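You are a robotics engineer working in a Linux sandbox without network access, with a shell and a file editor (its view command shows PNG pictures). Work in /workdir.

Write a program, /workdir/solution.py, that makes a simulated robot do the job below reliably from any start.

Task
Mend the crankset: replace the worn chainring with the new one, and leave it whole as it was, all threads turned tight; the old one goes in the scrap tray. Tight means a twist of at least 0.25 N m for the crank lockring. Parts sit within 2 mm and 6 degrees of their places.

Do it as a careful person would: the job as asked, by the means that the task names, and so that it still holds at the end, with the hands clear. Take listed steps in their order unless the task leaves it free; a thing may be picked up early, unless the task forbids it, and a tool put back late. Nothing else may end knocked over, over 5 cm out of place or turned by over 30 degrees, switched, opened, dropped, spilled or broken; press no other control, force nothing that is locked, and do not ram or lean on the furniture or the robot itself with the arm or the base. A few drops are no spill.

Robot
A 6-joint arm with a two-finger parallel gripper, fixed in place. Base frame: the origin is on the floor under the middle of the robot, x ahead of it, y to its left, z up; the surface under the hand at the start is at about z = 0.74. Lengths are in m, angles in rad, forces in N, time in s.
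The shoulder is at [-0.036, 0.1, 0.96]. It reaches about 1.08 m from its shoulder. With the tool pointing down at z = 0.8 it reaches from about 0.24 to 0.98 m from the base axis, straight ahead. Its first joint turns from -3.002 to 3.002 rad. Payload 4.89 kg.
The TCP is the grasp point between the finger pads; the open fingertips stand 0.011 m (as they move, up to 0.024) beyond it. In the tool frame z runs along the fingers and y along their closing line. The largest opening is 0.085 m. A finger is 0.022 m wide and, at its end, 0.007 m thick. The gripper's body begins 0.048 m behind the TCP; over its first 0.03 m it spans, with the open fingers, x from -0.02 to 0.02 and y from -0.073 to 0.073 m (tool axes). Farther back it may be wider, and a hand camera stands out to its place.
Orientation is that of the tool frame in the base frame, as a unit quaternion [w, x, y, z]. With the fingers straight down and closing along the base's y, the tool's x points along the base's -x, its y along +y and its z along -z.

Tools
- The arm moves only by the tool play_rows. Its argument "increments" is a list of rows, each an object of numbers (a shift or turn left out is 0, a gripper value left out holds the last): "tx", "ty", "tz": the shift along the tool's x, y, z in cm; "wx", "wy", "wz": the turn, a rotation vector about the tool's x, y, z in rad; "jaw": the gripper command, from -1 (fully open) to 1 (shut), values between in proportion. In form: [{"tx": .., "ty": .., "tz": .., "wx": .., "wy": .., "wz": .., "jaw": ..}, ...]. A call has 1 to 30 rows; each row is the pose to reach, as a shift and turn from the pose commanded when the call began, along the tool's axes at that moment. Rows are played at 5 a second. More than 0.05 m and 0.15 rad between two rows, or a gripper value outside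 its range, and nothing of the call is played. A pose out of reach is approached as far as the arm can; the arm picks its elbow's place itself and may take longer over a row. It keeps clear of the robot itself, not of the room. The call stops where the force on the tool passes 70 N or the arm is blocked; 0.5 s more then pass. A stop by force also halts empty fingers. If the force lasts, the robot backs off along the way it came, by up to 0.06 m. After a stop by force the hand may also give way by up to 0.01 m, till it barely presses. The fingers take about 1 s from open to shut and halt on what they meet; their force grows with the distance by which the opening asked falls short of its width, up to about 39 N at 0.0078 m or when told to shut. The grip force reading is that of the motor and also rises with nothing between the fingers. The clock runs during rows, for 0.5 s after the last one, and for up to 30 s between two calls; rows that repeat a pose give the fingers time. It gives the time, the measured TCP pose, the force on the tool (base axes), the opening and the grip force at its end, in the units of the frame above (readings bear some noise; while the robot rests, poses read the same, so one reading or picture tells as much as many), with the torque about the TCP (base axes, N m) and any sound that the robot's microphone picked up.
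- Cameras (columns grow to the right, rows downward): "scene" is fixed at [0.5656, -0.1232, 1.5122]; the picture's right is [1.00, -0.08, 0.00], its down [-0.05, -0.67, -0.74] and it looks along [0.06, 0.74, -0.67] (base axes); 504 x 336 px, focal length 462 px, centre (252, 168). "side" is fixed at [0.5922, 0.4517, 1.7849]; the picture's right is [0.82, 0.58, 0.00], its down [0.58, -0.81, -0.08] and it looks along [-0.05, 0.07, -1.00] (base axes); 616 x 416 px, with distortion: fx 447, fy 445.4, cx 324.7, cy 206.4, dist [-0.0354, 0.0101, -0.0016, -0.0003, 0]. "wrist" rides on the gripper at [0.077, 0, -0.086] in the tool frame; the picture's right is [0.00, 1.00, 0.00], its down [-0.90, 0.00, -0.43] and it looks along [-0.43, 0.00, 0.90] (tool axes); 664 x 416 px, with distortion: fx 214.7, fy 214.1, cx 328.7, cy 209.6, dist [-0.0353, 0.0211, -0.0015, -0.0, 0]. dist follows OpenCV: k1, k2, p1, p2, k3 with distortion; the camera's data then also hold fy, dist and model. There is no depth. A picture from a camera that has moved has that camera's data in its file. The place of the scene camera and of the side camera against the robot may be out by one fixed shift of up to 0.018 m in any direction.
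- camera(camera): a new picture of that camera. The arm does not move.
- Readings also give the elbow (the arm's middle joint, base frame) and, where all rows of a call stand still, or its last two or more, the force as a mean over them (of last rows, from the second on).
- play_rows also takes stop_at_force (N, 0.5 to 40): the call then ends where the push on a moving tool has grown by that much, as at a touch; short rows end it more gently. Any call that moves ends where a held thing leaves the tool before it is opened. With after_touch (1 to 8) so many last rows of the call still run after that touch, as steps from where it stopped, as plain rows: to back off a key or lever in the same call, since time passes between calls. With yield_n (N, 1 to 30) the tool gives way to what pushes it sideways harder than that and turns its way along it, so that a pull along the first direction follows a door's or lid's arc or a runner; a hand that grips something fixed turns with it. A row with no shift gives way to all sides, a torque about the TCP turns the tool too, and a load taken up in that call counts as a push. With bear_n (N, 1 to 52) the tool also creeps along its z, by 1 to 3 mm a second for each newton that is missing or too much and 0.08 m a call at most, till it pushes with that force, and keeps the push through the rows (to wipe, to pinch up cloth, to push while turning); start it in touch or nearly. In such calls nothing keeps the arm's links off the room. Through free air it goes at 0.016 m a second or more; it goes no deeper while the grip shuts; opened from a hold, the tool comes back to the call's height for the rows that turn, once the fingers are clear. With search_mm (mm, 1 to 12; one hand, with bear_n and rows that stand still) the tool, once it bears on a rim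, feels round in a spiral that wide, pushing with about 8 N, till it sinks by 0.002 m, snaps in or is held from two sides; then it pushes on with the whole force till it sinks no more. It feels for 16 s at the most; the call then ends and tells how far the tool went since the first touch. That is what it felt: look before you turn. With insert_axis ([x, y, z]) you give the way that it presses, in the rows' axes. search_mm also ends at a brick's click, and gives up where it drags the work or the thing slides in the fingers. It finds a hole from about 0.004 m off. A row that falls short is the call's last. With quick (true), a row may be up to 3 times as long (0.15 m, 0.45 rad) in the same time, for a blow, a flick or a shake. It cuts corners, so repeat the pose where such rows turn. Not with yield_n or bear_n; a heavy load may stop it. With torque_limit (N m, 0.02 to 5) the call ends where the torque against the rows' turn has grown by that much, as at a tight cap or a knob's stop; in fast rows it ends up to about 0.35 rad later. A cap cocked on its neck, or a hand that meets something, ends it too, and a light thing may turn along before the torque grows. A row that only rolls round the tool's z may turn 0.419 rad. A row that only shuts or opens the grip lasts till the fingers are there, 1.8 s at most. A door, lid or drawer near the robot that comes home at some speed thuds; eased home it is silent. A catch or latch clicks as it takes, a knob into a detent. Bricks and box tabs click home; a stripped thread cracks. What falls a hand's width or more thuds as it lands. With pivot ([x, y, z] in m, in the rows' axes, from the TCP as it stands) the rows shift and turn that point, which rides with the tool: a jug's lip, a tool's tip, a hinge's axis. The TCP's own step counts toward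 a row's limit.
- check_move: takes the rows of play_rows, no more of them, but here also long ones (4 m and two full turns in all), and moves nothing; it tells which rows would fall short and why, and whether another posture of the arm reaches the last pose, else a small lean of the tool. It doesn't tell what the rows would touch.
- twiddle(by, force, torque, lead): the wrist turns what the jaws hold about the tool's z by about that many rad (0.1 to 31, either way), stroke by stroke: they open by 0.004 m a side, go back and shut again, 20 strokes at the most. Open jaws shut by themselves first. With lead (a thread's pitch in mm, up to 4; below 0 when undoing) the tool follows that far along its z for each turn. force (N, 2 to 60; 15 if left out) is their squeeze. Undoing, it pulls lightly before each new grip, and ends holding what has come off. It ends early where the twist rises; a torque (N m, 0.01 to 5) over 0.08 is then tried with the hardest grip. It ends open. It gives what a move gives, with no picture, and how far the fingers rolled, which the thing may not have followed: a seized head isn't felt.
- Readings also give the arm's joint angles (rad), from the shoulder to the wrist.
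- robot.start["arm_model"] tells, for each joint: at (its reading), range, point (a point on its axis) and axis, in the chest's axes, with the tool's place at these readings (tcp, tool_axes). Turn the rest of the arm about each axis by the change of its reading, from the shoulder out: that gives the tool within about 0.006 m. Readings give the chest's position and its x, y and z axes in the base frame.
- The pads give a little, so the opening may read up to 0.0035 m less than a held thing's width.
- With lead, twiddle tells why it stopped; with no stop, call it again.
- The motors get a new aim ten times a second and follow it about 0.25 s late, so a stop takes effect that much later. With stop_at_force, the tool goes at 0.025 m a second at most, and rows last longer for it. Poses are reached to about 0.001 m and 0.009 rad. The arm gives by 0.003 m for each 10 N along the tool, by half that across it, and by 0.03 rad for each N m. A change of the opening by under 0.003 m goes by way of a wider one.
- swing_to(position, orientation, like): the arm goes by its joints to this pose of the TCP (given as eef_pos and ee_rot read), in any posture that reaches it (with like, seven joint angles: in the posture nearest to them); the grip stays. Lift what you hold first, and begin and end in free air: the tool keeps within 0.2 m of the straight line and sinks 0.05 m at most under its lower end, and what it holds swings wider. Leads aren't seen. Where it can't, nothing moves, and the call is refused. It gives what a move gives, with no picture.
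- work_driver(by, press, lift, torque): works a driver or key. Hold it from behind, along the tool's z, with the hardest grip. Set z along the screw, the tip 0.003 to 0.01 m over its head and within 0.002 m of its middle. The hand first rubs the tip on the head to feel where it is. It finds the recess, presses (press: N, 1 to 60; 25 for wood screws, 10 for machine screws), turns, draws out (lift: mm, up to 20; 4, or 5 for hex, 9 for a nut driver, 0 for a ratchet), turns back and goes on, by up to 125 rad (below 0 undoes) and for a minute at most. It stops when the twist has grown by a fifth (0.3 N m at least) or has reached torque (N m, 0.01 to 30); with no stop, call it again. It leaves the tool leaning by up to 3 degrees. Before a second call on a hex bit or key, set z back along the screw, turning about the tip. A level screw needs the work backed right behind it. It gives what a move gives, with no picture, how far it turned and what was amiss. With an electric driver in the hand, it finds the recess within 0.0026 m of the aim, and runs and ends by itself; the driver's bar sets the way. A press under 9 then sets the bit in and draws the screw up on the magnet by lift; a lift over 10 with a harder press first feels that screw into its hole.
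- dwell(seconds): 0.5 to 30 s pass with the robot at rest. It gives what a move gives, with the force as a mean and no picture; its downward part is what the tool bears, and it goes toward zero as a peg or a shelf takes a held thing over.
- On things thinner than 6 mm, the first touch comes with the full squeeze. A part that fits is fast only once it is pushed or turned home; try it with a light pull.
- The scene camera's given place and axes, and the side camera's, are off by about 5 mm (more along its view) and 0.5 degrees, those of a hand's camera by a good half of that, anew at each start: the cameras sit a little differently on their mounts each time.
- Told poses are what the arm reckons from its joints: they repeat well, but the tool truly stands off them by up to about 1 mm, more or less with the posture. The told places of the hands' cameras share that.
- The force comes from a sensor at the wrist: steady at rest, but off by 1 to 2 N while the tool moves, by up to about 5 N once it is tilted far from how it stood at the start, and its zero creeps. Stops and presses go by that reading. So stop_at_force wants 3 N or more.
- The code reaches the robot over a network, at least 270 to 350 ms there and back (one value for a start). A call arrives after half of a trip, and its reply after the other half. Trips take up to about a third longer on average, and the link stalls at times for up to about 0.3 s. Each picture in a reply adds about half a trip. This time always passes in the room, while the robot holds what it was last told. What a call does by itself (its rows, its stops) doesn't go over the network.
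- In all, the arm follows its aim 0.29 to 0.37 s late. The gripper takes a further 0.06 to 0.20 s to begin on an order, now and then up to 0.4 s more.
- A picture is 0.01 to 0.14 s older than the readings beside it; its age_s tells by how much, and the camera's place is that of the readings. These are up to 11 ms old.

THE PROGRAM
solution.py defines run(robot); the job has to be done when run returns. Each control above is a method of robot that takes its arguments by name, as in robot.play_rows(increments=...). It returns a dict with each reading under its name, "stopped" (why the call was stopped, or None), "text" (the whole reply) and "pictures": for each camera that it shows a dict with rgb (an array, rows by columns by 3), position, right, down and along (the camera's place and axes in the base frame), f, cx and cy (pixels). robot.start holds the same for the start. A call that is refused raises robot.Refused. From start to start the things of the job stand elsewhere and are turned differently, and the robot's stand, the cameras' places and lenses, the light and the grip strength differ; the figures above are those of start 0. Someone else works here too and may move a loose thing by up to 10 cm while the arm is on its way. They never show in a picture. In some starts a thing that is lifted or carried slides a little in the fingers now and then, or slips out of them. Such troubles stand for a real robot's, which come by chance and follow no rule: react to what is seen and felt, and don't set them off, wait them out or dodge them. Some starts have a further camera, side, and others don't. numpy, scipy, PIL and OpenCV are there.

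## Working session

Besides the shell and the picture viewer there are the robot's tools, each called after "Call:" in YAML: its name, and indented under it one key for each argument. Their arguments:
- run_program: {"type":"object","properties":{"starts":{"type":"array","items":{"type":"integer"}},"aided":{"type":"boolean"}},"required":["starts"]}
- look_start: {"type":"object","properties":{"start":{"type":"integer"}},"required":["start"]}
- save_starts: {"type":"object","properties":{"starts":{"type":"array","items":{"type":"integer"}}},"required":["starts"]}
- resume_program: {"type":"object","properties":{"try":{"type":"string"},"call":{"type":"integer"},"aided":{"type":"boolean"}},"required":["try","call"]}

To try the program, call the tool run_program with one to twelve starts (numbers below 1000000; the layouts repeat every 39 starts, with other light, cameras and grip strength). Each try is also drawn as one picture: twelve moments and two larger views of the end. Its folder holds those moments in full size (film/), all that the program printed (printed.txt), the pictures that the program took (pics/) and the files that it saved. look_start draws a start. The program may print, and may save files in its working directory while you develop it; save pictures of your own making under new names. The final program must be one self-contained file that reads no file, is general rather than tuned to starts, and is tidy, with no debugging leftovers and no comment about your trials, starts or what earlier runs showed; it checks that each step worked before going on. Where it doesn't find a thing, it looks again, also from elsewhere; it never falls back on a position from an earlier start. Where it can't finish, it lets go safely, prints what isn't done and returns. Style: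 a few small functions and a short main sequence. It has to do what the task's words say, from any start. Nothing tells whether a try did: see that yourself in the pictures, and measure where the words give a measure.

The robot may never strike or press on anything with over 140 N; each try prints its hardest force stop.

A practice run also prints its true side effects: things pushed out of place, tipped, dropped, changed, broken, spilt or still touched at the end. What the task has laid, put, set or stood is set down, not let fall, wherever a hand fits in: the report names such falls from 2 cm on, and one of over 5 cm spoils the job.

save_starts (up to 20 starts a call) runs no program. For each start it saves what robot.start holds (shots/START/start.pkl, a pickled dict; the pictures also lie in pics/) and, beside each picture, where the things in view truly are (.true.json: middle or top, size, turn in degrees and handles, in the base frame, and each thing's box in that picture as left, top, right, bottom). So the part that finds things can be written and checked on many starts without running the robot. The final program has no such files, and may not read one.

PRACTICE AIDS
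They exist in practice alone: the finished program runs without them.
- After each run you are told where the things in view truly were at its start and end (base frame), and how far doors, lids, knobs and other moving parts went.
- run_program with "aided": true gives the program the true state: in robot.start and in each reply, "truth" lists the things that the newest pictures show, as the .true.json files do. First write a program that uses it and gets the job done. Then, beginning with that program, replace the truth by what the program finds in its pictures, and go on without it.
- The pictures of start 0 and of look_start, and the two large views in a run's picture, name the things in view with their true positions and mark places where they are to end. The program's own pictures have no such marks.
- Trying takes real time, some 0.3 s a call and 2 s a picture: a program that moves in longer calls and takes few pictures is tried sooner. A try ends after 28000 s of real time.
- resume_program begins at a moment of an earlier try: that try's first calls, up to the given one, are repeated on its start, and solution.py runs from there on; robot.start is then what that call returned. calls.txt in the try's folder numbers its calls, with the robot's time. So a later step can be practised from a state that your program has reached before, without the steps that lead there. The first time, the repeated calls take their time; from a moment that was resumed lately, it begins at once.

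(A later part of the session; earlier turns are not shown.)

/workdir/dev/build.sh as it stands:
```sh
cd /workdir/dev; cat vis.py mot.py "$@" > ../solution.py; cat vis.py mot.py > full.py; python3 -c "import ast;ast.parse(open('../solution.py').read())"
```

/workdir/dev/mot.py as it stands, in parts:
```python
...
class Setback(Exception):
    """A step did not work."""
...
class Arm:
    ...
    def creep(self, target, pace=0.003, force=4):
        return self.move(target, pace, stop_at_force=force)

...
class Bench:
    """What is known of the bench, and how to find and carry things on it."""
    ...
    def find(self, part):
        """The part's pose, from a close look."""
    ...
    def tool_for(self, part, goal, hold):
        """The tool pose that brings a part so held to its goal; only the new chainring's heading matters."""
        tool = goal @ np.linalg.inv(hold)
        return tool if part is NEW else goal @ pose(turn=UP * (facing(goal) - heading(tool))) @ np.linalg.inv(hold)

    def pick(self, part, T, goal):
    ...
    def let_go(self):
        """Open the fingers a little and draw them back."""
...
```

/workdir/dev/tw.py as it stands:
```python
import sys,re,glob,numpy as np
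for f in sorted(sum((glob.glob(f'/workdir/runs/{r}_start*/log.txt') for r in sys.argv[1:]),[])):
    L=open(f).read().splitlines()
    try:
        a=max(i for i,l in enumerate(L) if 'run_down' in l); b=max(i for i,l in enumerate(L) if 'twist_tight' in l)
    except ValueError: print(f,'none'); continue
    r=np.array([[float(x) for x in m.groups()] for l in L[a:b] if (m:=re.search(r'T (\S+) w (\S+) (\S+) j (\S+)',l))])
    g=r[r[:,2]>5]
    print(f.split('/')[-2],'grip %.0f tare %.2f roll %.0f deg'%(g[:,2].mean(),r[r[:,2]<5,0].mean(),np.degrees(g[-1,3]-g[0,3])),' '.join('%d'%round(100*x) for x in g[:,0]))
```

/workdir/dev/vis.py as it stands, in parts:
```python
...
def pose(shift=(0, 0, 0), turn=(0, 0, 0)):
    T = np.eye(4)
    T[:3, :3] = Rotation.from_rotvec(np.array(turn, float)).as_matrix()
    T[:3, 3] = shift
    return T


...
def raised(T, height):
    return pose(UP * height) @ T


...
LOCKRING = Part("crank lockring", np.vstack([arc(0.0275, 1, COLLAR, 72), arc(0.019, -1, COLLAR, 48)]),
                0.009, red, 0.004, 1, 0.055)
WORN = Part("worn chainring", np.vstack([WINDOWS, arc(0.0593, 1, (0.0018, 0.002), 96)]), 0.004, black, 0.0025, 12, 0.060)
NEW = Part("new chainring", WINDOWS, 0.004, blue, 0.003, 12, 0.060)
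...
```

Call:
run_program:
  starts: [77,78,79,80,81,82,83,84,85,86,87,88]
  aided: true

```text
start 77: the program ran to its end; ended at 442 s after 258 calls; force stops 0; side effects: none; picture: runs/022_start77/film.png
truly, at the start (base frame, m): new chainring middle [0.802, 0.433, 0.789], turned -47.0 degrees; crank lockring middle [0.58, 0.622, 0.806], turned -45.0 degrees; worn chainring middle [0.58, 0.622, 0.8], turned -45.0 degrees; scrap tray top [0.431, 0.757, 0.744], turned -45.0 degrees
truly, at the end (base frame, m): new chainring middle [0.58, 0.622, 0.8], turned -45.0 degrees; crank lockring middle [0.58, 0.622, 0.806], turned -55.0 degrees; worn chainring middle [0.431, 0.756, 0.746], turned -26.0 degrees; scrap tray top [0.431, 0.757, 0.744], turned -45.0 degrees; scrap tray middle [0.431, 0.757, 0.755], turned -45.0 degrees; ring stand middle [0.802, 0.433, 0.767], turned -47.0 degrees
The lockring is tightened to 0.49 N m.
The crankset is mended.

start 78: the program ran to its end; ended at 437 s after 256 calls; force stops 0; side effects: none; picture: runs/022_start78/film.png
truly, at the start (base frame, m): new chainring middle [0.822, 0.389, 0.789], turned -30.0 degrees; crank lockring middle [0.58, 0.622, 0.806], turned -45.0 degrees; worn chainring middle [0.58, 0.622, 0.8], turned -45.0 degrees; scrap tray top [0.431, 0.757, 0.744], turned -45.0 degrees; ring stand middle [0.822, 0.389, 0.767], turned -30.0 degrees
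truly, at the end (base frame, m): new chainring middle [0.58, 0.622, 0.8], turned -45.0 degrees; crank lockring middle [0.58, 0.622, 0.806], turned -55.0 degrees; worn chainring middle [0.431, 0.756, 0.746], turned -29.0 degrees; scrap tray top [0.431, 0.757, 0.744], turned -45.0 degrees; scrap tray middle [0.431, 0.757, 0.755], turned -45.0 degrees; ring stand middle [0.822, 0.389, 0.767], turned -30.0 degrees
(no side) The lockring is tightened to 0.50 N m.
The crankset is mended.

start 79: the program ran to its end; ended at 434 s after 258 calls; force stops 0; side effects: none; picture: runs/022_start79/film.png
truly, at the start (base frame, m): new chainring middle [0.795, 0.504, 0.789], turned -49.0 degrees; crank lockring middle [0.544, 0.587, 0.806], turned -45.0 degrees; worn chainring middle [0.544, 0.587, 0.8], turned -45.0 degrees; scrap tray top [0.396, 0.721, 0.744], turned -45.0 degrees
truly, at the end (base frame, m): new chainring middle [0.545, 0.587, 0.8], turned -45.0 degrees; crank lockring middle [0.544, 0.587, 0.806], turned -57.0 degrees; worn chainring middle [0.395, 0.721, 0.746], turned -29.0 degrees; scrap tray top [0.396, 0.721, 0.744], turned -45.0 degrees; scrap tray middle [0.396, 0.721, 0.755], turned -45.0 degrees; ring stand middle [0.795, 0.504, 0.767], turned -49.0 degrees
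The lockring is tightened to 0.51 N m.
The crankset is mended.

start 80: the program ran to its end; ended at 523 s after 334 calls; force stops 0; side effects: none; picture: runs/022_start80/film.png
truly, at the start (base frame, m): new chainring middle [0.675, 0.478, 0.789], turned -64.0 degrees; crank lockring middle [0.473, 0.729, 0.806], turned -45.0 degrees; worn chainring middle [0.473, 0.729, 0.8], turned -45.0 degrees; scrap tray top [0.325, 0.863, 0.744], turned -45.0 degrees; left catch middle [0.549, -0.11, 1.078], turned to 0.1 degrees (shut 0.0, open 70.0); tool box lid middle [0.55, -0.267, 1.118], turned to -0.0 degrees (shut 0.0, open 105.0); tool box middle [0.551, -0.268, 1.022], turned -135.0 degrees; top tool chest drawer middle [0.496, -0.213, 0.872], slid to 0.0 (shut 0.0, open 0.375)
truly, at the end (base frame, m): new chainring middle [0.474, 0.729, 0.8], turned -45.0 degrees; crank lockring middle [0.473, 0.729, 0.806], turned -35.0 degrees; worn chainring middle [0.325, 0.864, 0.746], turned -21.0 degrees; scrap tray top [0.325, 0.863, 0.744], turned -45.0 degrees; scrap tray middle [0.325, 0.863, 0.755], turned -45.0 degrees; ring stand middle [0.675, 0.478, 0.767], turned -64.0 degrees
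truly, parts that move: left catch turns from 0 (shut) to 70 (open) degrees: 0.1 at the start, 0.1 to 0.1 on the way, 0.1 at the end; tool box lid turns from 0 (shut) to 105 (open) degrees: -0 at the start, -0 to -0 on the way, -0 at the end; top tool chest drawer slides from 0 (shut) to 375 (open) mm: 0 at the start, 0 to 0 on the way, 0 at the end
287 EXTRA {'heard': 'thud'}
#187 Setback: the hand was stopped or lost its load.
324 EXTRA {'heard': 'thud'}
#215 Setback: the hand was stopped or lost its load.
#238 Setback: the crank lockring is no longer there.
The lockring is tightened to 0.52 N m.
The crankset is mended.

start 81: the program ran to its end; ended at 417 s after 258 calls; force stops 0; side effects: none; picture: runs/022_start81/film.png
truly, at the start (base frame, m): new chainring middle [0.617, 0.263, 0.789], turned -65.0 degrees; crank lockring middle [0.474, 0.587, 0.806], turned -45.0 degrees; worn chainring middle [0.474, 0.587, 0.8], turned -45.0 degrees; scrap tray top [0.325, 0.721, 0.744], turned -45.0 degrees; ring stand middle [0.617, 0.263, 0.767], turned -65.0 degrees; left catch middle [0.549, -0.252, 1.078], turned to 0.1 degrees (shut 0.0, open 70.0)
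truly, at the end (base frame, m): new chainring middle [0.474, 0.587, 0.8], turned -45.0 degrees; crank lockring middle [0.474, 0.587, 0.806], turned -52.0 degrees; worn chainring middle [0.325, 0.722, 0.746], turned -24.0 degrees; scrap tray top [0.325, 0.721, 0.744], turned -45.0 degrees; scrap tray middle [0.325, 0.721, 0.755], turned -45.0 degrees; ring stand middle [0.617, 0.263, 0.767], turned -65.0 degrees
truly, parts that move: left catch turns from 0 (shut) to 70 (open) degrees: 0.1 at the start, 0.1 to 0.1 on the way, 0.1 at the end
The lockring is tightened to 0.52 N m.
The crankset is mended.

start 82: the program ran to its end; ended at 437 s after 279 calls; force stops 0; side effects: none; picture: runs/022_start82/film.png
truly, at the start (base frame, m): new chainring middle [0.535, 0.424, 0.789], turned -39.0 degrees; crank lockring middle [0.438, 0.693, 0.806], turned -45.0 degrees; worn chainring middle [0.438, 0.693, 0.8], turned -45.0 degrees; scrap tray top [0.29, 0.827, 0.744], turned -45.0 degrees; ring stand middle [0.535, 0.424, 0.767], turned -39.0 degrees
truly, at the end (base frame, m): new chainring middle [0.439, 0.693, 0.8], turned -45.0 degrees; crank lockring middle [0.438, 0.693, 0.806], turned -50.0 degrees; worn chainring middle [0.29, 0.826, 0.746], turned -19.0 degrees; scrap tray top [0.29, 0.827, 0.744], turned -45.0 degrees; scrap tray middle [0.29, 0.827, 0.755], turned -45.0 degrees; ring stand middle [0.535, 0.424, 0.767], turned -39.0 degrees
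#182 Setback: the crank lockring is no longer there.
The lockring is tightened to 0.57 N m.
The crankset is mended.

start 83: the program ran to its end; ended at 433 s after 264 calls; force stops 0; side effects: none; picture: runs/022_start83/film.png
truly, at the start (base frame, m): new chainring middle [0.822, 0.55, 0.789], turned -79.0 degrees; crank lockring middle [0.58, 0.693, 0.806], turned -45.0 degrees; worn chainring middle [0.58, 0.693, 0.8], turned -45.0 degrees; scrap tray top [0.431, 0.827, 0.744], turned -45.0 degrees; left catch middle [0.655, -0.146, 1.078], turned to 0.1 degrees (shut 0.0, open 70.0); top tool chest drawer middle [0.602, -0.248, 0.872], slid to 0.0 (shut 0.0, open 0.375)
truly, at the end (base frame, m): new chainring middle [0.58, 0.693, 0.8], turned -45.0 degrees; crank lockring middle [0.58, 0.693, 0.806], turned -62.0 degrees; worn chainring middle [0.432, 0.827, 0.746], turned -27.0 degrees; scrap tray top [0.431, 0.827, 0.744], turned -45.0 degrees; scrap tray middle [0.431, 0.827, 0.755], turned -45.0 degrees; ring stand middle [0.822, 0.55, 0.767], turned -79.0 degrees
truly, parts that move: left catch turns from 0 (shut) to 70 (open) degrees: 0.1 at the start, 0.1 to 0.1 on the way, 0.1 at the end; top tool chest drawer slides from 0 (shut) to 375 (open) mm: 0 at the start, 0 to 0 on the way, 0 at the end
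(no side) The lockring is tightened to 0.65 N m.
The crankset is mended.

start 84: the program ran to its end; ended at 445 s after 259 calls; force stops 0; side effects: none; picture: runs/022_start84/film.png
truly, at the start (base frame, m): new chainring middle [0.559, 0.427, 0.789], turned -17.0 degrees; crank lockring middle [0.438, 0.693, 0.806], turned -45.0 degrees; worn chainring middle [0.438, 0.693, 0.8], turned -45.0 degrees; scrap tray top [0.29, 0.827, 0.744], turned -45.0 degrees
truly, at the end (base frame, m): new chainring middle [0.439, 0.693, 0.8], turned -45.0 degrees; crank lockring middle [0.438, 0.693, 0.806], turned -56.0 degrees; worn chainring middle [0.29, 0.827, 0.746], turned -18.0 degrees; scrap tray top [0.29, 0.827, 0.744], turned -45.0 degrees; scrap tray middle [0.29, 0.827, 0.755], turned -45.0 degrees; ring stand middle [0.559, 0.427, 0.767], turned -17.0 degrees
(no side) The lockring is tightened to 0.42 N m.
The crankset is mended.

start 85: the program ran to its end; ended at 459 s after 256 calls; force stops 0; side effects: none; picture: runs/022_start85/film.png
truly, at the start (base frame, m): new chainring middle [0.813, 0.458, 0.789], turned -37.0 degrees; crank lockring middle [0.58, 0.622, 0.806], turned -45.0 degrees; worn chainring middle [0.58, 0.622, 0.8], turned -45.0 degrees; scrap tray top [0.431, 0.757, 0.744], turned -45.0 degrees
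truly, at the end (base frame, m): new chainring middle [0.58, 0.623, 0.8], turned -45.0 degrees; crank lockring middle [0.58, 0.622, 0.806], turned -58.0 degrees; worn chainring middle [0.431, 0.755, 0.746], turned -30.0 degrees; scrap tray top [0.431, 0.757, 0.744], turned -45.0 degrees; scrap tray middle [0.431, 0.757, 0.755], turned -45.0 degrees; ring stand middle [0.813, 0.458, 0.767], turned -37.0 degrees
(no side) The lockring is tightened to 0.57 N m.
The crankset is mended.

start 86: the program ran to its end; ended at 534 s after 314 calls; force stops 0; side effects: none; picture: runs/022_start86/film.png
truly, at the start (base frame, m): new chainring middle [0.55, 0.49, 0.789], turned -49.0 degrees; crank lockring middle [0.473, 0.729, 0.806], turned -45.0 degrees; worn chainring middle [0.473, 0.729, 0.8], turned -45.0 degrees; scrap tray top [0.325, 0.863, 0.744], turned -45.0 degrees; top tool chest drawer middle [0.496, -0.213, 0.872], slid to 0.0 (shut 0.0, open 0.375); tool box lid middle [0.55, -0.267, 1.118], turned to -0.0 degrees (shut 0.0, open 105.0); tool box middle [0.551, -0.268, 1.022], turned -135.0 degrees; ring stand middle [0.55, 0.49, 0.767], turned -49.0 degrees
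truly, at the end (base frame, m): new chainring middle [0.473, 0.728, 0.8], turned -45.0 degrees; crank lockring middle [0.473, 0.729, 0.806], turned -16.0 degrees; worn chainring middle [0.324, 0.862, 0.746], turned -20.0 degrees; scrap tray top [0.325, 0.863, 0.744], turned -45.0 degrees; scrap tray middle [0.325, 0.863, 0.755], turned -45.0 degrees; ring stand middle [0.55, 0.49, 0.767], turned -49.0 degrees
truly, parts that move: top tool chest drawer slides from 0 (shut) to 375 (open) mm: 0 at the start, 0 to 0 on the way, 0 at the end; tool box lid turns from 0 (shut) to 105 (open) degrees: -0 at the start, -0 to -0 on the way, -0 at the end
#123 Setback: the hand was stopped or lost its load.
#217 Setback: the crank lockring caught or slipped.
The lockring is tightened to 0.52 N m.
The crankset is mended.

start 87: the program ran to its end; ended at 420 s after 257 calls; force stops 0; side effects: none; picture: runs/022_start87/film.png
truly, at the start (base frame, m): new chainring middle [0.614, 0.418, 0.789], turned -19.0 degrees; crank lockring middle [0.509, 0.693, 0.806], turned -45.0 degrees; worn chainring middle [0.509, 0.693, 0.8], turned -45.0 degrees; scrap tray top [0.36, 0.827, 0.744], turned -45.0 degrees; left catch middle [0.584, -0.146, 1.078], turned to 0.1 degrees (shut 0.0, open 70.0); ring stand middle [0.614, 0.418, 0.767], turned -19.0 degrees; top tool chest drawer middle [0.531, -0.248, 0.872], slid to 0.0 (shut 0.0, open 0.375)
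truly, at the end (base frame, m): new chainring middle [0.509, 0.693, 0.8], turned -45.0 degrees; crank lockring middle [0.509, 0.693, 0.806], turned -56.0 degrees; worn chainring middle [0.361, 0.827, 0.746], turned -23.0 degrees; scrap tray top [0.36, 0.827, 0.744], turned -45.0 degrees; scrap tray middle [0.36, 0.827, 0.755], turned -45.0 degrees; ring stand middle [0.614, 0.418, 0.767], turned -19.0 degrees
truly, parts that move: left catch turns from 0 (shut) to 70 (open) degrees: 0.1 at the start, 0.1 to 0.1 on the way, 0.1 at the end; top tool chest drawer slides from 0 (shut) to 375 (open) mm: 0 at the start, 0 to 0 on the way, 0 at the end
The lockring is tightened to 0.57 N m.
The crankset is mended.

start 88: the program ran to its end; ended at 452 s after 262 calls; force stops 0; side effects: none; picture: runs/022_start88/film.png
truly, at the start (base frame, m): new chainring middle [0.791, 0.414, 0.789], turned -8.0 degrees; crank lockring middle [0.544, 0.658, 0.806], turned -45.0 degrees; worn chainring middle [0.544, 0.658, 0.8], turned -45.0 degrees; scrap tray top [0.396, 0.792, 0.744], turned -45.0 degrees; ring stand middle [0.791, 0.414, 0.767], turned -8.0 degrees
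truly, at the end (base frame, m): new chainring middle [0.545, 0.658, 0.8], turned -45.0 degrees; crank lockring middle [0.544, 0.658, 0.806], turned -54.0 degrees; worn chainring middle [0.395, 0.791, 0.746], turned -25.0 degrees; scrap tray top [0.396, 0.792, 0.744], turned -45.0 degrees; scrap tray middle [0.396, 0.792, 0.755], turned -45.0 degrees; ring stand middle [0.791, 0.414, 0.767], turned -8.0 degrees
The lockring is tightened to 0.46 N m.
The crankset is mended.
```

```bash
cd /workdir; python3 dev/tw.py 022; for s in 80 86; do echo == $s; grep "SETBACK\|confirm\|choose_grasp\| lower\|sightings" runs/022_start$s/log.txt | awk '/SETBACK/{f=1} f' | sed 's/hold <[^>]*>//' | cut -c1-170; done
```

```text
022_start77 grip 36 tare 0.02 roll 26 deg 1 22 29 30 27 50 58
022_start78 grip 25 tare -0.00 roll 31 deg 5 4 20 31 40 44 50 56
022_start79 grip 42 tare 0.00 roll 26 deg 3 21 32 39 42 50 64
022_start80 grip 40 tare -0.01 roll 17 deg 5 30 43 51 54
022_start81 grip 37 tare -0.00 roll 26 deg 7 24 34 45 33 52 58
022_start82 grip 34 tare -0.00 roll 22 deg 9 32 42 49 57 57
022_start83 grip 35 tare 0.01 roll 26 deg 1 22 23 35 46 67 79
022_start84 grip 28 tare 0.00 roll 45 deg 0 18 26 30 34 41 51 34 31 48 42
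022_start85 grip 44 tare -0.01 roll 17 deg -2 41 48 56 68
022_start86 grip 33 tare 0.00 roll 31 deg 4 12 21 29 36 44 52 53
022_start87 grip 40 tare -0.00 roll 22 deg 0 30 49 56 43 60
022_start88 grip 28 tare -0.01 roll 45 deg -1 13 21 28 31 37 43 49 38 23 35
== 80
 287.3 SETBACK #187 the hand was stopped or lost its load
 295.2 confirm (new chainring, <[473.7 728.7 800.6] h-44.8 t[0.2 0.3]>) = True TRUE [0.474, 0.729, 0.8] -45.0 0
 297.5 confirm (crank lockring, <[434.9 669.2 830.1] h166.1 t[-0.2 -0.8]>) = False TRUE [0.391, 0.604, 0.744] -40.0 0
 302.4 confirm (crank lockring, <[391.7 604.7 746.2] h0.0 t[-4.2  0.8]>, 0.0000) = True TRUE [0.391, 0.604, 0.744] -40.0 0
 302.4 choose_grasp  = <[ 0.  -0.  16.4] h-145.4 t[-0.  0.]> TRUE [0.391, 0.604, 0.744] -40.0 0
 324.3 SETBACK #215 the hand was stopped or lost its load
 331.7 confirm (new chainring, <[473.5 728.5 800.4] h-44.9 t[0.4 0.5]>) = True TRUE [0.474, 0.729, 0.8] -45.0 0
 333.7 confirm (crank lockring, <[460.2 706.9 829.6] h18.5 t[ 0.  -0.2]>) = False TRUE [0.416, 0.641, 0.744] -26.0 0
 338.6 confirm (crank lockring, <[416.4 641.5 745.7] h0.0 t[-4.6  0.1]>, 0.0000) = True TRUE [0.416, 0.641, 0.744] -26.0 0
 338.6 choose_grasp  = <[ 0.  -0.  16.4] h-122.9 t[-0.  0.]> TRUE [0.416, 0.641, 0.744] -26.0 0
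 346.7 SETBACK #238 the crank lockring is no longer there
 356.1 confirm (new chainring, <[473.8 728.7 800.7] h-44.9 t[0.3 0.2]>) = True TRUE [0.474, 0.729, 0.8] -45.0 0
 358.8 confirm (crank lockring, <[415.8 641.4 746.5] h-0.0 t[1.2 0.7]>) = False TRUE [0.366, 0.698, 0.744] -31.0 0
 363.8 confirm (crank lockring, <[365.3 698.9 745.6] h0.0 t[ 0.4 -0. ]>, 0.0000) = True TRUE [0.366, 0.698, 0.744] -31.0 0
 363.8 choose_grasp  = <[ 0.  -0.  16.4] h-140.1 t[-0.  0.]> TRUE [0.366, 0.698, 0.744] -31.0 0
 392.1 lower  = 0.0006  <[473.2 728.4 810.9] h17.2 t[-0.7 -1.5]> TRUE [0.473, 0.729, 0.81] -14.0 0
 399.2 confirm (crank lockring, <[473.2 728.4 810.9] h17.2 t[-0.7 -1.5]>) = True TRUE [0.473, 0.729, 0.81] -14.0 0
== 86
 202.6 SETBACK #123 the hand was stopped or lost its load
 210.8 confirm (scrap tray, <[324.  862.6 771.7] h45.1 t[ 0.1 -0.2]>) = True TRUE [0.325, 0.863, 0.744] -45.0 None
 213.8 confirm (worn chainring, <[330.9 857.  835.7] h-22.1 t[-0.4  0.2]>) = False TRUE [0.374, 0.817, 0.766] -29.0 18
 223.3 confirm (worn chainring, <[374.1 817.9 764.8] h60.0 t[-12.7  12.3]>, 0.0000) = True TRUE [0.374, 0.817, 0.766] -29.0 18
 223.3 choose_grasp  = <[ 0.   0.  12.1] h-90.0 t[-0.  0.]> TRUE [0.374, 0.817, 0.766] -29.0 18
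 258.2 lower  = 0.0036  <[324.5 862.7 751.3] h-20.0 t[ 0.7 -0.1]> TRUE [0.325, 0.862, 0.751] -20.0 0
 268.7 confirm (worn chainring, <[324.5 862.7 751.3] h-20.0 t[ 0.7 -0.1]>) = True TRUE [0.324, 0.862, 0.746] -20.0 0
 271.1 confirm (scrap tray, <[324.4 862.7 771.7] h44.9 t[ 0.1 -0.3]>) = True TRUE [0.325, 0.863, 0.744] -45.0 None
 271.1 sightings (new chainring) = ((<[552.4 496.6 774. ] h37.5 t[0. 0.]>, 0.0000)) TRUE [0.55, 0.49, 0.789] -49.0 0
 280.9 confirm (new chainring, <[549.8 490.1 790.6] h40.7 t[ 0.1 -0.3]>, 0.0000) = True TRUE [0.55, 0.49, 0.789] -49.0 0
 280.9 choose_grasp  = <[ 0.   0.  12.1] h-90.0 t[-0.  0.]> TRUE [0.55, 0.49, 0.789] -49.0 0
 310.1 lower  = 0.0007  <[472.7 728.1 800.7] h-45.2 t[-0.1  0.6]> TRUE [0.473, 0.728, 0.8] -45.0 0
 318.3 confirm (new chainring, <[472.7 728.1 800.7] h-45.2 t[-0.1  0.6]>) = True TRUE [0.473, 0.728, 0.8] -45.0 0
 321.5 confirm (crank lockring, <[383.5 590.3 746.4] h157.9 t[ 0.5 -0. ]>) = True TRUE [0.384, 0.59, 0.744] -41.0 0
 321.5 choose_grasp  = <[-0.   0.  16.4] h79.1 t[ 0. -0.]> TRUE [0.384, 0.59, 0.744] -41.0 0
 340.3 SETBACK #217 the crank lockring caught or slipped
 349.1 confirm (new chainring, <[472.8 728.3 800.8] h-44.9 t[0.1 0.2]>) = True TRUE [0.473, 0.728, 0.8] -45.0 0
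 357.5 confirm (crank lockring, <[383.1 589.8 826.3] h157.9 t[ 0. -0.]>) = True TRUE [0.384, 0.59, 0.744] -40.0 0
 357.5 choose_grasp  = <[-0.   0.  16.4] h33.0 t[ 0. -0.]> TRUE [0.384, 0.59, 0.744] -40.0 0
 391.4 lower  = 0.0009  <[473.2 728.9 811.4] h-164.5 t[-0.9 -1.1]> TRUE [0.473, 0.729, 0.81] 5.0 0
 398.9 confirm (crank lockring, <[473.2 728.9 811.4] h-164.5 t[-0.9 -1.1]>) = True TRUE [0.473, 0.729, 0.81] 5.0 0
```

```bash
cd /workdir/dev && cat > dbg3.py <<'E'

def _place(b, x, y):
    goal = b.seat @ pose((x, y, 0))
    _carry(b, goal, 0.025)
    b.arm.creep(raised(b.tool_for(b.held, goal, b.hold), -0.06), 0.002)
    name = b.held.name; b.let_go()
    raise Setback(f"dev {name} {x} {y}")
_carry = Bench.carry; _plan = {}
def _carry2(self, goal, gap):
    if self.held in _plan and (self.held is not LOCKRING or NEW in self.known): _place(self, *_plan.pop(self.held))
    _carry(self, goal, gap)
Bench.carry = _carry2
_fit = fit_new_chainring
def fit_new_chainring(b):
    if 'early' in _plan:
        b.pick(LOCKRING, b.find(LOCKRING), b.seat); _place(b, *_plan.pop('early'))
    _fit(b)
_run3 = run
def run(robot):
    g = np.random.default_rng(int(np.sum(robot.start['pictures']['scene']['rgb'])))
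    ch = lambda L: L[g.integers(len(L))]
    _plan[WORN] = ch([(-0.008, 0), (-0.02, 0), (-0.04, 0), (-0.06, 0), (-0.08, 0), (-0.1, 0)])
    _plan[NEW] = ch([(0.006, -0.002), (0.02, -0.005), (0.04, -0.01), (0.06, -0.02), (0.09, -0.03)])
    if g.random() < 0.5: _plan['early'] = ch([(0, -0.07), (0.05, -0.07), (-0.04, -0.072), (0, -0.085), (0, 0.085)])
    else: _plan[LOCKRING] = ch([(0, -0.006), (0, -0.014), (0, -0.03), (0.01, -0.045), (0, -0.06)])
    _run3(robot)
E
sh build.sh dbg.py dbg3.py
```

```text
(no output)
```

Call:
run_program:
  starts: [89,90,91,92,93,94,95,96,97,98]
  aided: true

```text
start 89: the program ran to its end; ended at 586 s after 351 calls; force stops 0; side effects: none; picture: runs/023_start89/film.png
truly, at the start (base frame, m): new chainring middle [0.762, 0.338, 0.789], turned -37.0 degrees; crank lockring middle [0.544, 0.587, 0.806], turned -45.0 degrees; worn chainring middle [0.544, 0.587, 0.8], turned -45.0 degrees; scrap tray top [0.396, 0.721, 0.744], turned -45.0 degrees; top tool chest drawer middle [0.567, -0.354, 0.872], slid to 0.0 (shut 0.0, open 0.375); tool box middle [0.622, -0.409, 1.022], turned -135.0 degrees; tool box lid middle [0.621, -0.409, 1.118], turned to -0.0 degrees (shut 0.0, open 105.0); second tool chest drawer middle [0.567, -0.354, 0.779], slid to 0.0 (shut 0.0, open 0.375)
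truly, at the end (base frame, m): new chainring middle [0.544, 0.587, 0.8], turned -45.0 degrees; crank lockring middle [0.544, 0.587, 0.806], turned -54.0 degrees; worn chainring middle [0.396, 0.721, 0.746], turned 61.0 degrees; scrap tray top [0.396, 0.721, 0.744], turned -45.0 degrees; scrap tray middle [0.396, 0.721, 0.755], turned -45.0 degrees; ring stand middle [0.762, 0.338, 0.767], turned -37.0 degrees
truly, parts that move: top tool chest drawer slides from 0 (shut) to 375 (open) mm: 0 at the start, 0 to 0 on the way, 0 at the end; tool box lid turns from 0 (shut) to 105 (open) degrees: -0 at the start, -0 to -0 on the way, -0 at the end; second tool chest drawer slides from 0 (shut) to 375 (open) mm: 0 at the start, 0 to 0 on the way, 0 at the end
#130 Setback: dev worn chainring -0.04 0.
#199 Setback: dev crank lockring -0.04 -0.072.
#231 Setback: dev new chainring 0.02 -0.005.
The lockring is tightened to 0.56 N m.
The crankset is mended.

start 90: the program ran to its end; ended at 596 s after 468 calls; force stops 0; side effects: none; picture: runs/023_start90/film.png
truly, at the start (base frame, m): new chainring middle [0.752, 0.439, 0.789], turned -70.0 degrees; crank lockring middle [0.58, 0.693, 0.806], turned -45.0 degrees; worn chainring middle [0.58, 0.693, 0.8], turned -45.0 degrees; scrap tray top [0.431, 0.827, 0.744], turned -45.0 degrees
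truly, at the end (base frame, m): new chainring middle [0.595, 0.706, 0.799], turned -47.0 degrees; crank lockring middle [0.623, 0.733, 0.749], turned -34.0 degrees; worn chainring middle [0.431, 0.827, 0.746], turned -117.0 degrees; scrap tray top [0.431, 0.827, 0.744], turned -45.0 degrees; scrap tray middle [0.431, 0.827, 0.755], turned -45.0 degrees; ring stand middle [0.752, 0.439, 0.767], turned -70.0 degrees
(no side) #128 Setback: dev worn chainring -0.06 0.
245 EXTRA {'out of reach, approached as far as the arm can': 'row 5 (row 5: joint 3 at its end (1 is at the sh
298 EXTRA {'out of reach, approached as far as the arm can': 'row 12 (row 12: joint 3 at its end (1 is at the 
300 EXTRA {'out of reach, approached as far as the arm can': 'row 1 (row 1: joint 3 at its end (1 is at the sh
303 EXTRA {'out of reach, approached as far as the arm can': 'row 8 (row 8: joint 3 at its end (1 is at the sh
306 EXTRA {'out of reach, approached as far as the arm can': 'row 7 (row 7: joint 3 at its end (1 is at the sh
308 EXTRA {'out of reach, approached as far as the arm can': 'row 6 (row 6: joint 3 at its end (1 is at the sh
310 EXTRA {'out of reach, approached as far as the arm can': 'row 5 (row 5: joint 3 at its end (1 is at the sh
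312 EXTRA {'out of reach, approached as far as the arm can': 'row 4 (row 4: joint 3 at its end (1 is at the sh
316 EXTRA {'out of reach, approached as far as the arm can': 'row 8 (row 8: joint 3 at its end (1 is at the sh
#194 Setback: dev crank lockring 0 0.085.
#224 Setback: dev new chainring 0.04 -0.01.
#300 Setback: the crank lockring is no longer there.
#351 Setback: the new chainring is out of reach.
#370 Setback: the new chainring is out of reach.
#389 Setback: the new chainring is out of reach.
#408 Setback: the new chainring is out of reach.
#427 Setback: the new chainring is out of reach.
#446 Setback: the new chainring is out of reach.
#465 Setback: the new chainring is out of reach.
Not done: reassemble crankset.

start 91: the program ran to its end; ended at 578 s after 354 calls; force stops 0; side effects: none; picture: runs/023_start91/film.png
truly, at the start (base frame, m): new chainring middle [0.666, 0.451, 0.789], turned -22.0 degrees; crank lockring middle [0.474, 0.728, 0.806], turned -45.0 degrees; worn chainring middle [0.474, 0.728, 0.8], turned -45.0 degrees; scrap tray top [0.325, 0.863, 0.744], turned -45.0 degrees; ring stand middle [0.666, 0.451, 0.767], turned -22.0 degrees
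truly, at the end (base frame, m): new chainring middle [0.474, 0.729, 0.8], turned -45.0 degrees; crank lockring middle [0.474, 0.728, 0.806], turned -57.0 degrees; worn chainring middle [0.326, 0.862, 0.746], turned -20.0 degrees; scrap tray top [0.325, 0.863, 0.744], turned -45.0 degrees; scrap tray middle [0.325, 0.863, 0.755], turned -45.0 degrees; ring stand middle [0.666, 0.451, 0.767], turned -22.0 degrees
#130 Setback: dev worn chainring -0.008 0.
#193 Setback: dev crank lockring 0.05 -0.07.
#224 Setback: dev new chainring 0.09 -0.03.
The lockring is tightened to 0.48 N m.
The crankset is mended.

start 92: the program ran to its end; ended at 573 s after 350 calls; force stops 0; side effects: none; picture: runs/023_start92/film.png
truly, at the start (base frame, m): new chainring middle [0.694, 0.272, 0.789], turned -10.0 degrees; crank lockring middle [0.544, 0.587, 0.806], turned -45.0 degrees; worn chainring middle [0.544, 0.587, 0.8], turned -45.0 degrees; scrap tray top [0.396, 0.721, 0.744], turned -45.0 degrees; ring stand middle [0.694, 0.272, 0.767], turned -10.0 degrees
truly, at the end (base frame, m): new chainring middle [0.545, 0.586, 0.8], turned -45.0 degrees; crank lockring middle [0.544, 0.587, 0.806], turned -57.0 degrees; worn chainring middle [0.397, 0.722, 0.746], turned -118.0 degrees; scrap tray top [0.396, 0.721, 0.744], turned -45.0 degrees; scrap tray middle [0.396, 0.721, 0.755], turned -45.0 degrees; ring stand middle [0.694, 0.272, 0.767], turned -10.0 degrees
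#130 Setback: dev worn chainring -0.06 0.
#198 Setback: dev new chainring 0.09 -0.03.
#253 Setback: dev crank lockring 0 -0.006.
The lockring is tightened to 0.54 N m.
The crankset is mended.

start 93: the program ran to its end; ended at 569 s after 327 calls; force stops 0; side effects: none; picture: runs/023_start93/film.png
truly, at the start (base frame, m): new chainring middle [0.577, 0.327, 0.789], turned -27.0 degrees; crank lockring middle [0.474, 0.587, 0.806], turned -45.0 degrees; worn chainring middle [0.474, 0.587, 0.8], turned -45.0 degrees; scrap tray top [0.325, 0.721, 0.744], turned -45.0 degrees
truly, at the end (base frame, m): new chainring middle [0.474, 0.587, 0.8], turned -46.0 degrees; crank lockring middle [0.474, 0.587, 0.806], turned -53.0 degrees; worn chainring middle [0.326, 0.721, 0.746], turned 66.0 degrees; scrap tray top [0.325, 0.721, 0.744], turned -45.0 degrees; scrap tray middle [0.325, 0.721, 0.755], turned -45.0 degrees; ring stand middle [0.577, 0.327, 0.767], turned -27.0 degrees
#130 Setback: dev worn chainring -0.06 0.
#199 Setback: dev crank lockring 0 -0.085.
#230 Setback: dev new chainring 0.006 -0.002.
The lockring is tightened to 0.48 N m.
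The crankset is mended.

start 94: the program ran to its end; ended at 649 s after 405 calls; force stops 0; side effects: none; picture: runs/023_start94/film.png
truly, at the start (base frame, m): new chainring middle [0.82, 0.415, 0.789], turned -58.0 degrees; crank lockring middle [0.615, 0.658, 0.806], turned -45.0 degrees; worn chainring middle [0.615, 0.658, 0.8], turned -45.0 degrees; scrap tray top [0.467, 0.792, 0.744], turned -45.0 degrees
truly, at the end (base frame, m): new chainring middle [0.615, 0.657, 0.8], turned -45.0 degrees; crank lockring middle [0.615, 0.658, 0.806], turned -69.0 degrees; worn chainring middle [0.467, 0.791, 0.746], turned 59.0 degrees; scrap tray top [0.467, 0.792, 0.744], turned -45.0 degrees; scrap tray middle [0.467, 0.792, 0.755], turned -45.0 degrees; ring stand middle [0.82, 0.415, 0.767], turned -58.0 degrees
#130 Setback: dev worn chainring -0.04 0.
#176 Setback: the worn chainring is no longer there.
#194 Setback: the worn chainring is out of reach.
#281 Setback: dev crank lockring 0.05 -0.07.
#312 Setback: dev new chainring 0.006 -0.002.
The lockring is tightened to 0.61 N m.
The crankset is mended.

start 95: the program ran to its end; ended at 598 s after 350 calls; force stops 0; side effects: none; picture: runs/023_start95/film.png
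truly, at the start (base frame, m): new chainring middle [0.702, 0.5, 0.789], turned -8.0 degrees; crank lockring middle [0.474, 0.728, 0.806], turned -45.0 degrees; worn chainring middle [0.474, 0.728, 0.8], turned -45.0 degrees; scrap tray top [0.325, 0.863, 0.744], turned -45.0 degrees
truly, at the end (base frame, m): new chainring middle [0.474, 0.728, 0.8], turned -45.0 degrees; crank lockring middle [0.474, 0.728, 0.806], turned -54.0 degrees; worn chainring middle [0.325, 0.861, 0.746], turned 70.0 degrees; scrap tray top [0.325, 0.863, 0.744], turned -45.0 degrees; scrap tray middle [0.325, 0.863, 0.755], turned -45.0 degrees; ring stand middle [0.702, 0.5, 0.767], turned -8.0 degrees
(no side) #128 Setback: dev worn chainring -0.06 0.
#197 Setback: dev crank lockring 0 -0.07.
#230 Setback: dev new chainring 0.09 -0.03.
The lockring is tightened to 0.66 N m.
The crankset is mended.

start 96: the program ran to its end; ended at 580 s after 354 calls; force stops 0; side effects: none; picture: runs/023_start96/film.png
truly, at the start (base frame, m): new chainring middle [0.848, 0.41, 0.789], turned -68.0 degrees; crank lockring middle [0.58, 0.552, 0.806], turned -45.0 degrees; worn chainring middle [0.58, 0.552, 0.8], turned -45.0 degrees; scrap tray top [0.431, 0.686, 0.744], turned -45.0 degrees
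truly, at the end (base frame, m): new chainring middle [0.579, 0.551, 0.8], turned -45.0 degrees; crank lockring middle [0.58, 0.552, 0.806], turned -65.0 degrees; worn chainring middle [0.431, 0.686, 0.746], turned 58.0 degrees; scrap tray top [0.431, 0.686, 0.744], turned -45.0 degrees; scrap tray middle [0.431, 0.686, 0.755], turned -45.0 degrees; ring stand middle [0.848, 0.41, 0.767], turned -68.0 degrees
#130 Setback: dev worn chainring -0.04 0.
#204 Setback: dev new chainring 0.02 -0.005.
#259 Setback: dev crank lockring 0 -0.006.
The lockring is tightened to 0.73 N m.
The crankset is mended.

start 97: the program ran to its end; ended at 564 s after 333 calls; force stops 0; side effects: none; picture: runs/023_start97/film.png
truly, at the start (base frame, m): new chainring middle [0.712, 0.405, 0.789], turned -31.0 degrees; crank lockring middle [0.438, 0.622, 0.806], turned -45.0 degrees; worn chainring middle [0.438, 0.622, 0.8], turned -45.0 degrees; scrap tray top [0.29, 0.757, 0.744], turned -45.0 degrees; left catch middle [0.514, -0.217, 1.078], turned to 0.1 degrees (shut 0.0, open 70.0); ring stand middle [0.712, 0.405, 0.767], turned -31.0 degrees
truly, at the end (base frame, m): new chainring middle [0.438, 0.622, 0.8], turned -46.0 degrees; crank lockring middle [0.438, 0.622, 0.806], turned -32.0 degrees; worn chainring middle [0.289, 0.756, 0.746], turned 69.0 degrees; scrap tray top [0.29, 0.757, 0.744], turned -45.0 degrees; scrap tray middle [0.29, 0.757, 0.755], turned -45.0 degrees; ring stand middle [0.712, 0.405, 0.767], turned -31.0 degrees
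truly, parts that move: left catch turns from 0 (shut) to 70 (open) degrees: 0.1 at the start, 0.1 to 0.1 on the way, 0.1 at the end
#136 Setback: dev worn chainring -0.06 0.
#210 Setback: dev new chainring 0.006 -0.002.
#238 Setback: dev crank lockring 0 -0.014.
The lockring is tightened to 0.52 N m.
The crankset is mended.

start 98: the program ran to its end; ended at 532 s after 319 calls; force stops 0; side effects: none; picture: runs/023_start98/film.png
truly, at the start (base frame, m): new chainring middle [0.591, 0.448, 0.789], turned -20.0 degrees; crank lockring middle [0.509, 0.693, 0.806], turned -45.0 degrees; worn chainring middle [0.509, 0.693, 0.8], turned -45.0 degrees; scrap tray top [0.361, 0.827, 0.744], turned -45.0 degrees; ring stand middle [0.591, 0.448, 0.767], turned -20.0 degrees
truly, at the end (base frame, m): new chainring middle [0.509, 0.693, 0.8], turned -45.0 degrees; crank lockring middle [0.509, 0.693, 0.806], turned -56.0 degrees; worn chainring middle [0.361, 0.827, 0.746], turned 67.0 degrees; scrap tray top [0.361, 0.827, 0.744], turned -45.0 degrees; scrap tray middle [0.361, 0.827, 0.755], turned -45.0 degrees; ring stand middle [0.591, 0.448, 0.767], turned -20.0 degrees
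(no side) #128 Setback: dev worn chainring -0.06 0.
#197 Setback: dev crank lockring 0.05 -0.07.
#227 Setback: dev new chainring 0.006 -0.002.
The lockring is tightened to 0.52 N m.
The crankset is mended.
```

```bash
cd /workdir; f(){ sed 's/hold <[^>]*>//; s/chainring//; s/crank //' | cut -c1-165; }; grep "SETBACK\|confirm\|choose_grasp\| find\|pick" runs/023_start94/log.txt | grep -v tray | awk '/SETBACK #130/{f=1} /lockring/{f=0} f' | head -18 | f; echo; grep -v "search\|shot\|jaw" runs/023_start90/log.txt | awk '/fit_new_chainring/{f=1} /SETBACK #351/{f=0} f' | grep "SETBACK\|confirm\|choose_grasp\| find\|in row\|sightings" | f
```

```text
 211.2 SETBACK #130 dev worn  -0.04 0
 220.8 confirm (worn , <[586.7 686.2 816.5] h-40.5 t[0.1 0.1]>) = False TRUE [0.602, 0.671, 0.797] -41.0 52
 232.7 confirm (worn , <[602.2 670.3 797.5] h48.9 t[-33.9  29.8]>, 0.0000) = False TRUE [0.597, 0.677, 0.795] -28.0 54
 235.0 confirm (worn , <[602.2 670.3 797.5] h48.9 t[-33.9  29.8]>, 1.0000) = False TRUE [0.597, 0.677, 0.795] -28.0 54
 244.1 confirm (worn , <[602.2 670.3 797.5] h48.9 t[-33.9  29.8]>, -1.0000) = True TRUE [0.597, 0.677, 0.795] -28.0 54
 244.1 find (worn ) = <[597.8 676.7 795.4] h-27.9 t[-33.7  32.1]> TRUE [0.597, 0.677, 0.795] -28.0 54
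 244.1 choose_grasp  = <[11.   0.   8.7] h-0.0 t[-28.6  -0. ]> TRUE [0.597, 0.677, 0.795] -28.0 54
 257.0 SETBACK #176 the worn  is no longer there
 273.7 confirm (worn , <[597.8 676.7 795.4] h-27.9 t[-33.7  32.1]>) = True TRUE [0.595, 0.677, 0.794] -14.0 53
 273.7 find (worn ) = <[595.1 676.4 794.8] h-14.0 t[-30.8  34. ]> TRUE [0.595, 0.677, 0.794] -14.0 53
 273.7 SETBACK #194 the worn  is out of reach
 290.3 confirm (worn , <[595.1 676.4 794.8] h-14.0 t[-30.8  34. ]>) = False TRUE [0.591, 0.673, 0.794] 5.0 53
 300.1 confirm (worn , <[577.6 665.6 827.1] h8.7 t[  8.6 -40.5]>, 0.0000) = False TRUE [0.57, 0.679, 0.78] -8.0 36
 303.9 confirm (worn , <[577.6 665.6 827.1] h8.7 t[  8.6 -40.5]>, 1.0000) = False TRUE [0.57, 0.679, 0.78] -8.0 36
 309.2 confirm (worn , <[577.6 665.6 827.1] h8.7 t[  8.6 -40.5]>, -1.0000) = False TRUE [0.57, 0.679, 0.78] -8.0 36
 324.8 confirm (worn , <[570.3 678.5 780.8] h75.8 t[-31.   14.4]>, 0.0000) = True TRUE [0.57, 0.679, 0.78] -8.0 36
 324.8 find (worn ) = <[570.3 678.5 780.5] h-8.4 t[-30.8  14.1]> TRUE [0.57, 0.679, 0.78] -8.0 36
 324.8 choose_grasp  = <[ 0.  -0.  12.1] h180.0 t[0. 0.]> TRUE [0.57, 0.679, 0.78] -8.0 36

 419.6 confirm (lockring, <[621.4 731.4 783.2] h165.9 t[-0.7 -1.3]>) = True TRUE [0.622, 0.732, 0.749] -35.0 10
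 419.6 find (lockring) = <[622.7 732.9 750.6] h175.1 t[7.8 8.6]> TRUE [0.622, 0.732, 0.749] -35.0 10
 419.6 choose_grasp  = <[-0.1 -0.2 18.8] h54.6 t[-10.3 -14.4]> TRUE [0.622, 0.732, 0.749] -35.0 10
 438.3 SETBACK #300 the lockring is no longer there
 447.6 confirm (new , <[579.3 692.5 800.8] h-45.7 t[0.1 0.2]>) = False TRUE [0.595, 0.706, 0.799] -47.0 45
 454.5 confirm (new , <[594.7 758.1 691.4] h3.4 t[29.5  4. ]>, 0.0000) = False TRUE [0.595, 0.706, 0.799] -47.0 45
 458.3 confirm (new , <[594.7 758.1 691.4] h3.4 t[29.5  4. ]>, 1.0000) = False TRUE [0.595, 0.706, 0.799] -47.0 45
 463.7 confirm (new , <[594.7 758.1 691.4] h3.4 t[29.5  4. ]>, -1.0000) = False TRUE [0.595, 0.706, 0.799] -47.0 45
 463.7 sightings (new ) = ((<[561.5 712.7 741.9] h7.5 t[0. 0.]>, 0.0000), (<[606.5 739.7 741.9] h0.0 t[0. 0.]>, 0.0000)) TRUE [0.595, 0.706, 0.799] -47.0 45
 473.5 confirm (new , <[639.  713.2 731.2] h-6.9 t[26.5 20.4]>, 0.0000) = False TRUE [0.595, 0.706, 0.799] -47.0 45
 477.3 confirm (new , <[639.  713.2 731.2] h-6.9 t[26.5 20.4]>, 1.0000) = False TRUE [0.595, 0.706, 0.799] -47.0 45
 482.7 confirm (new , <[639.  713.2 731.2] h-6.9 t[26.5 20.4]>, -1.0000) = False TRUE [0.595, 0.706, 0.799] -47.0 45
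 494.9 confirm (new , <[590.1 697.8 810.1] h53.7 t[28.2 21.1]>, 0.0000) = True TRUE [0.595, 0.706, 0.799] -47.0 45
 494.9 find (new ) = <[594.2 705.6 799.5] h-47.5 t[30.  27.3]> TRUE [0.595, 0.706, 0.799] -47.0 45
```

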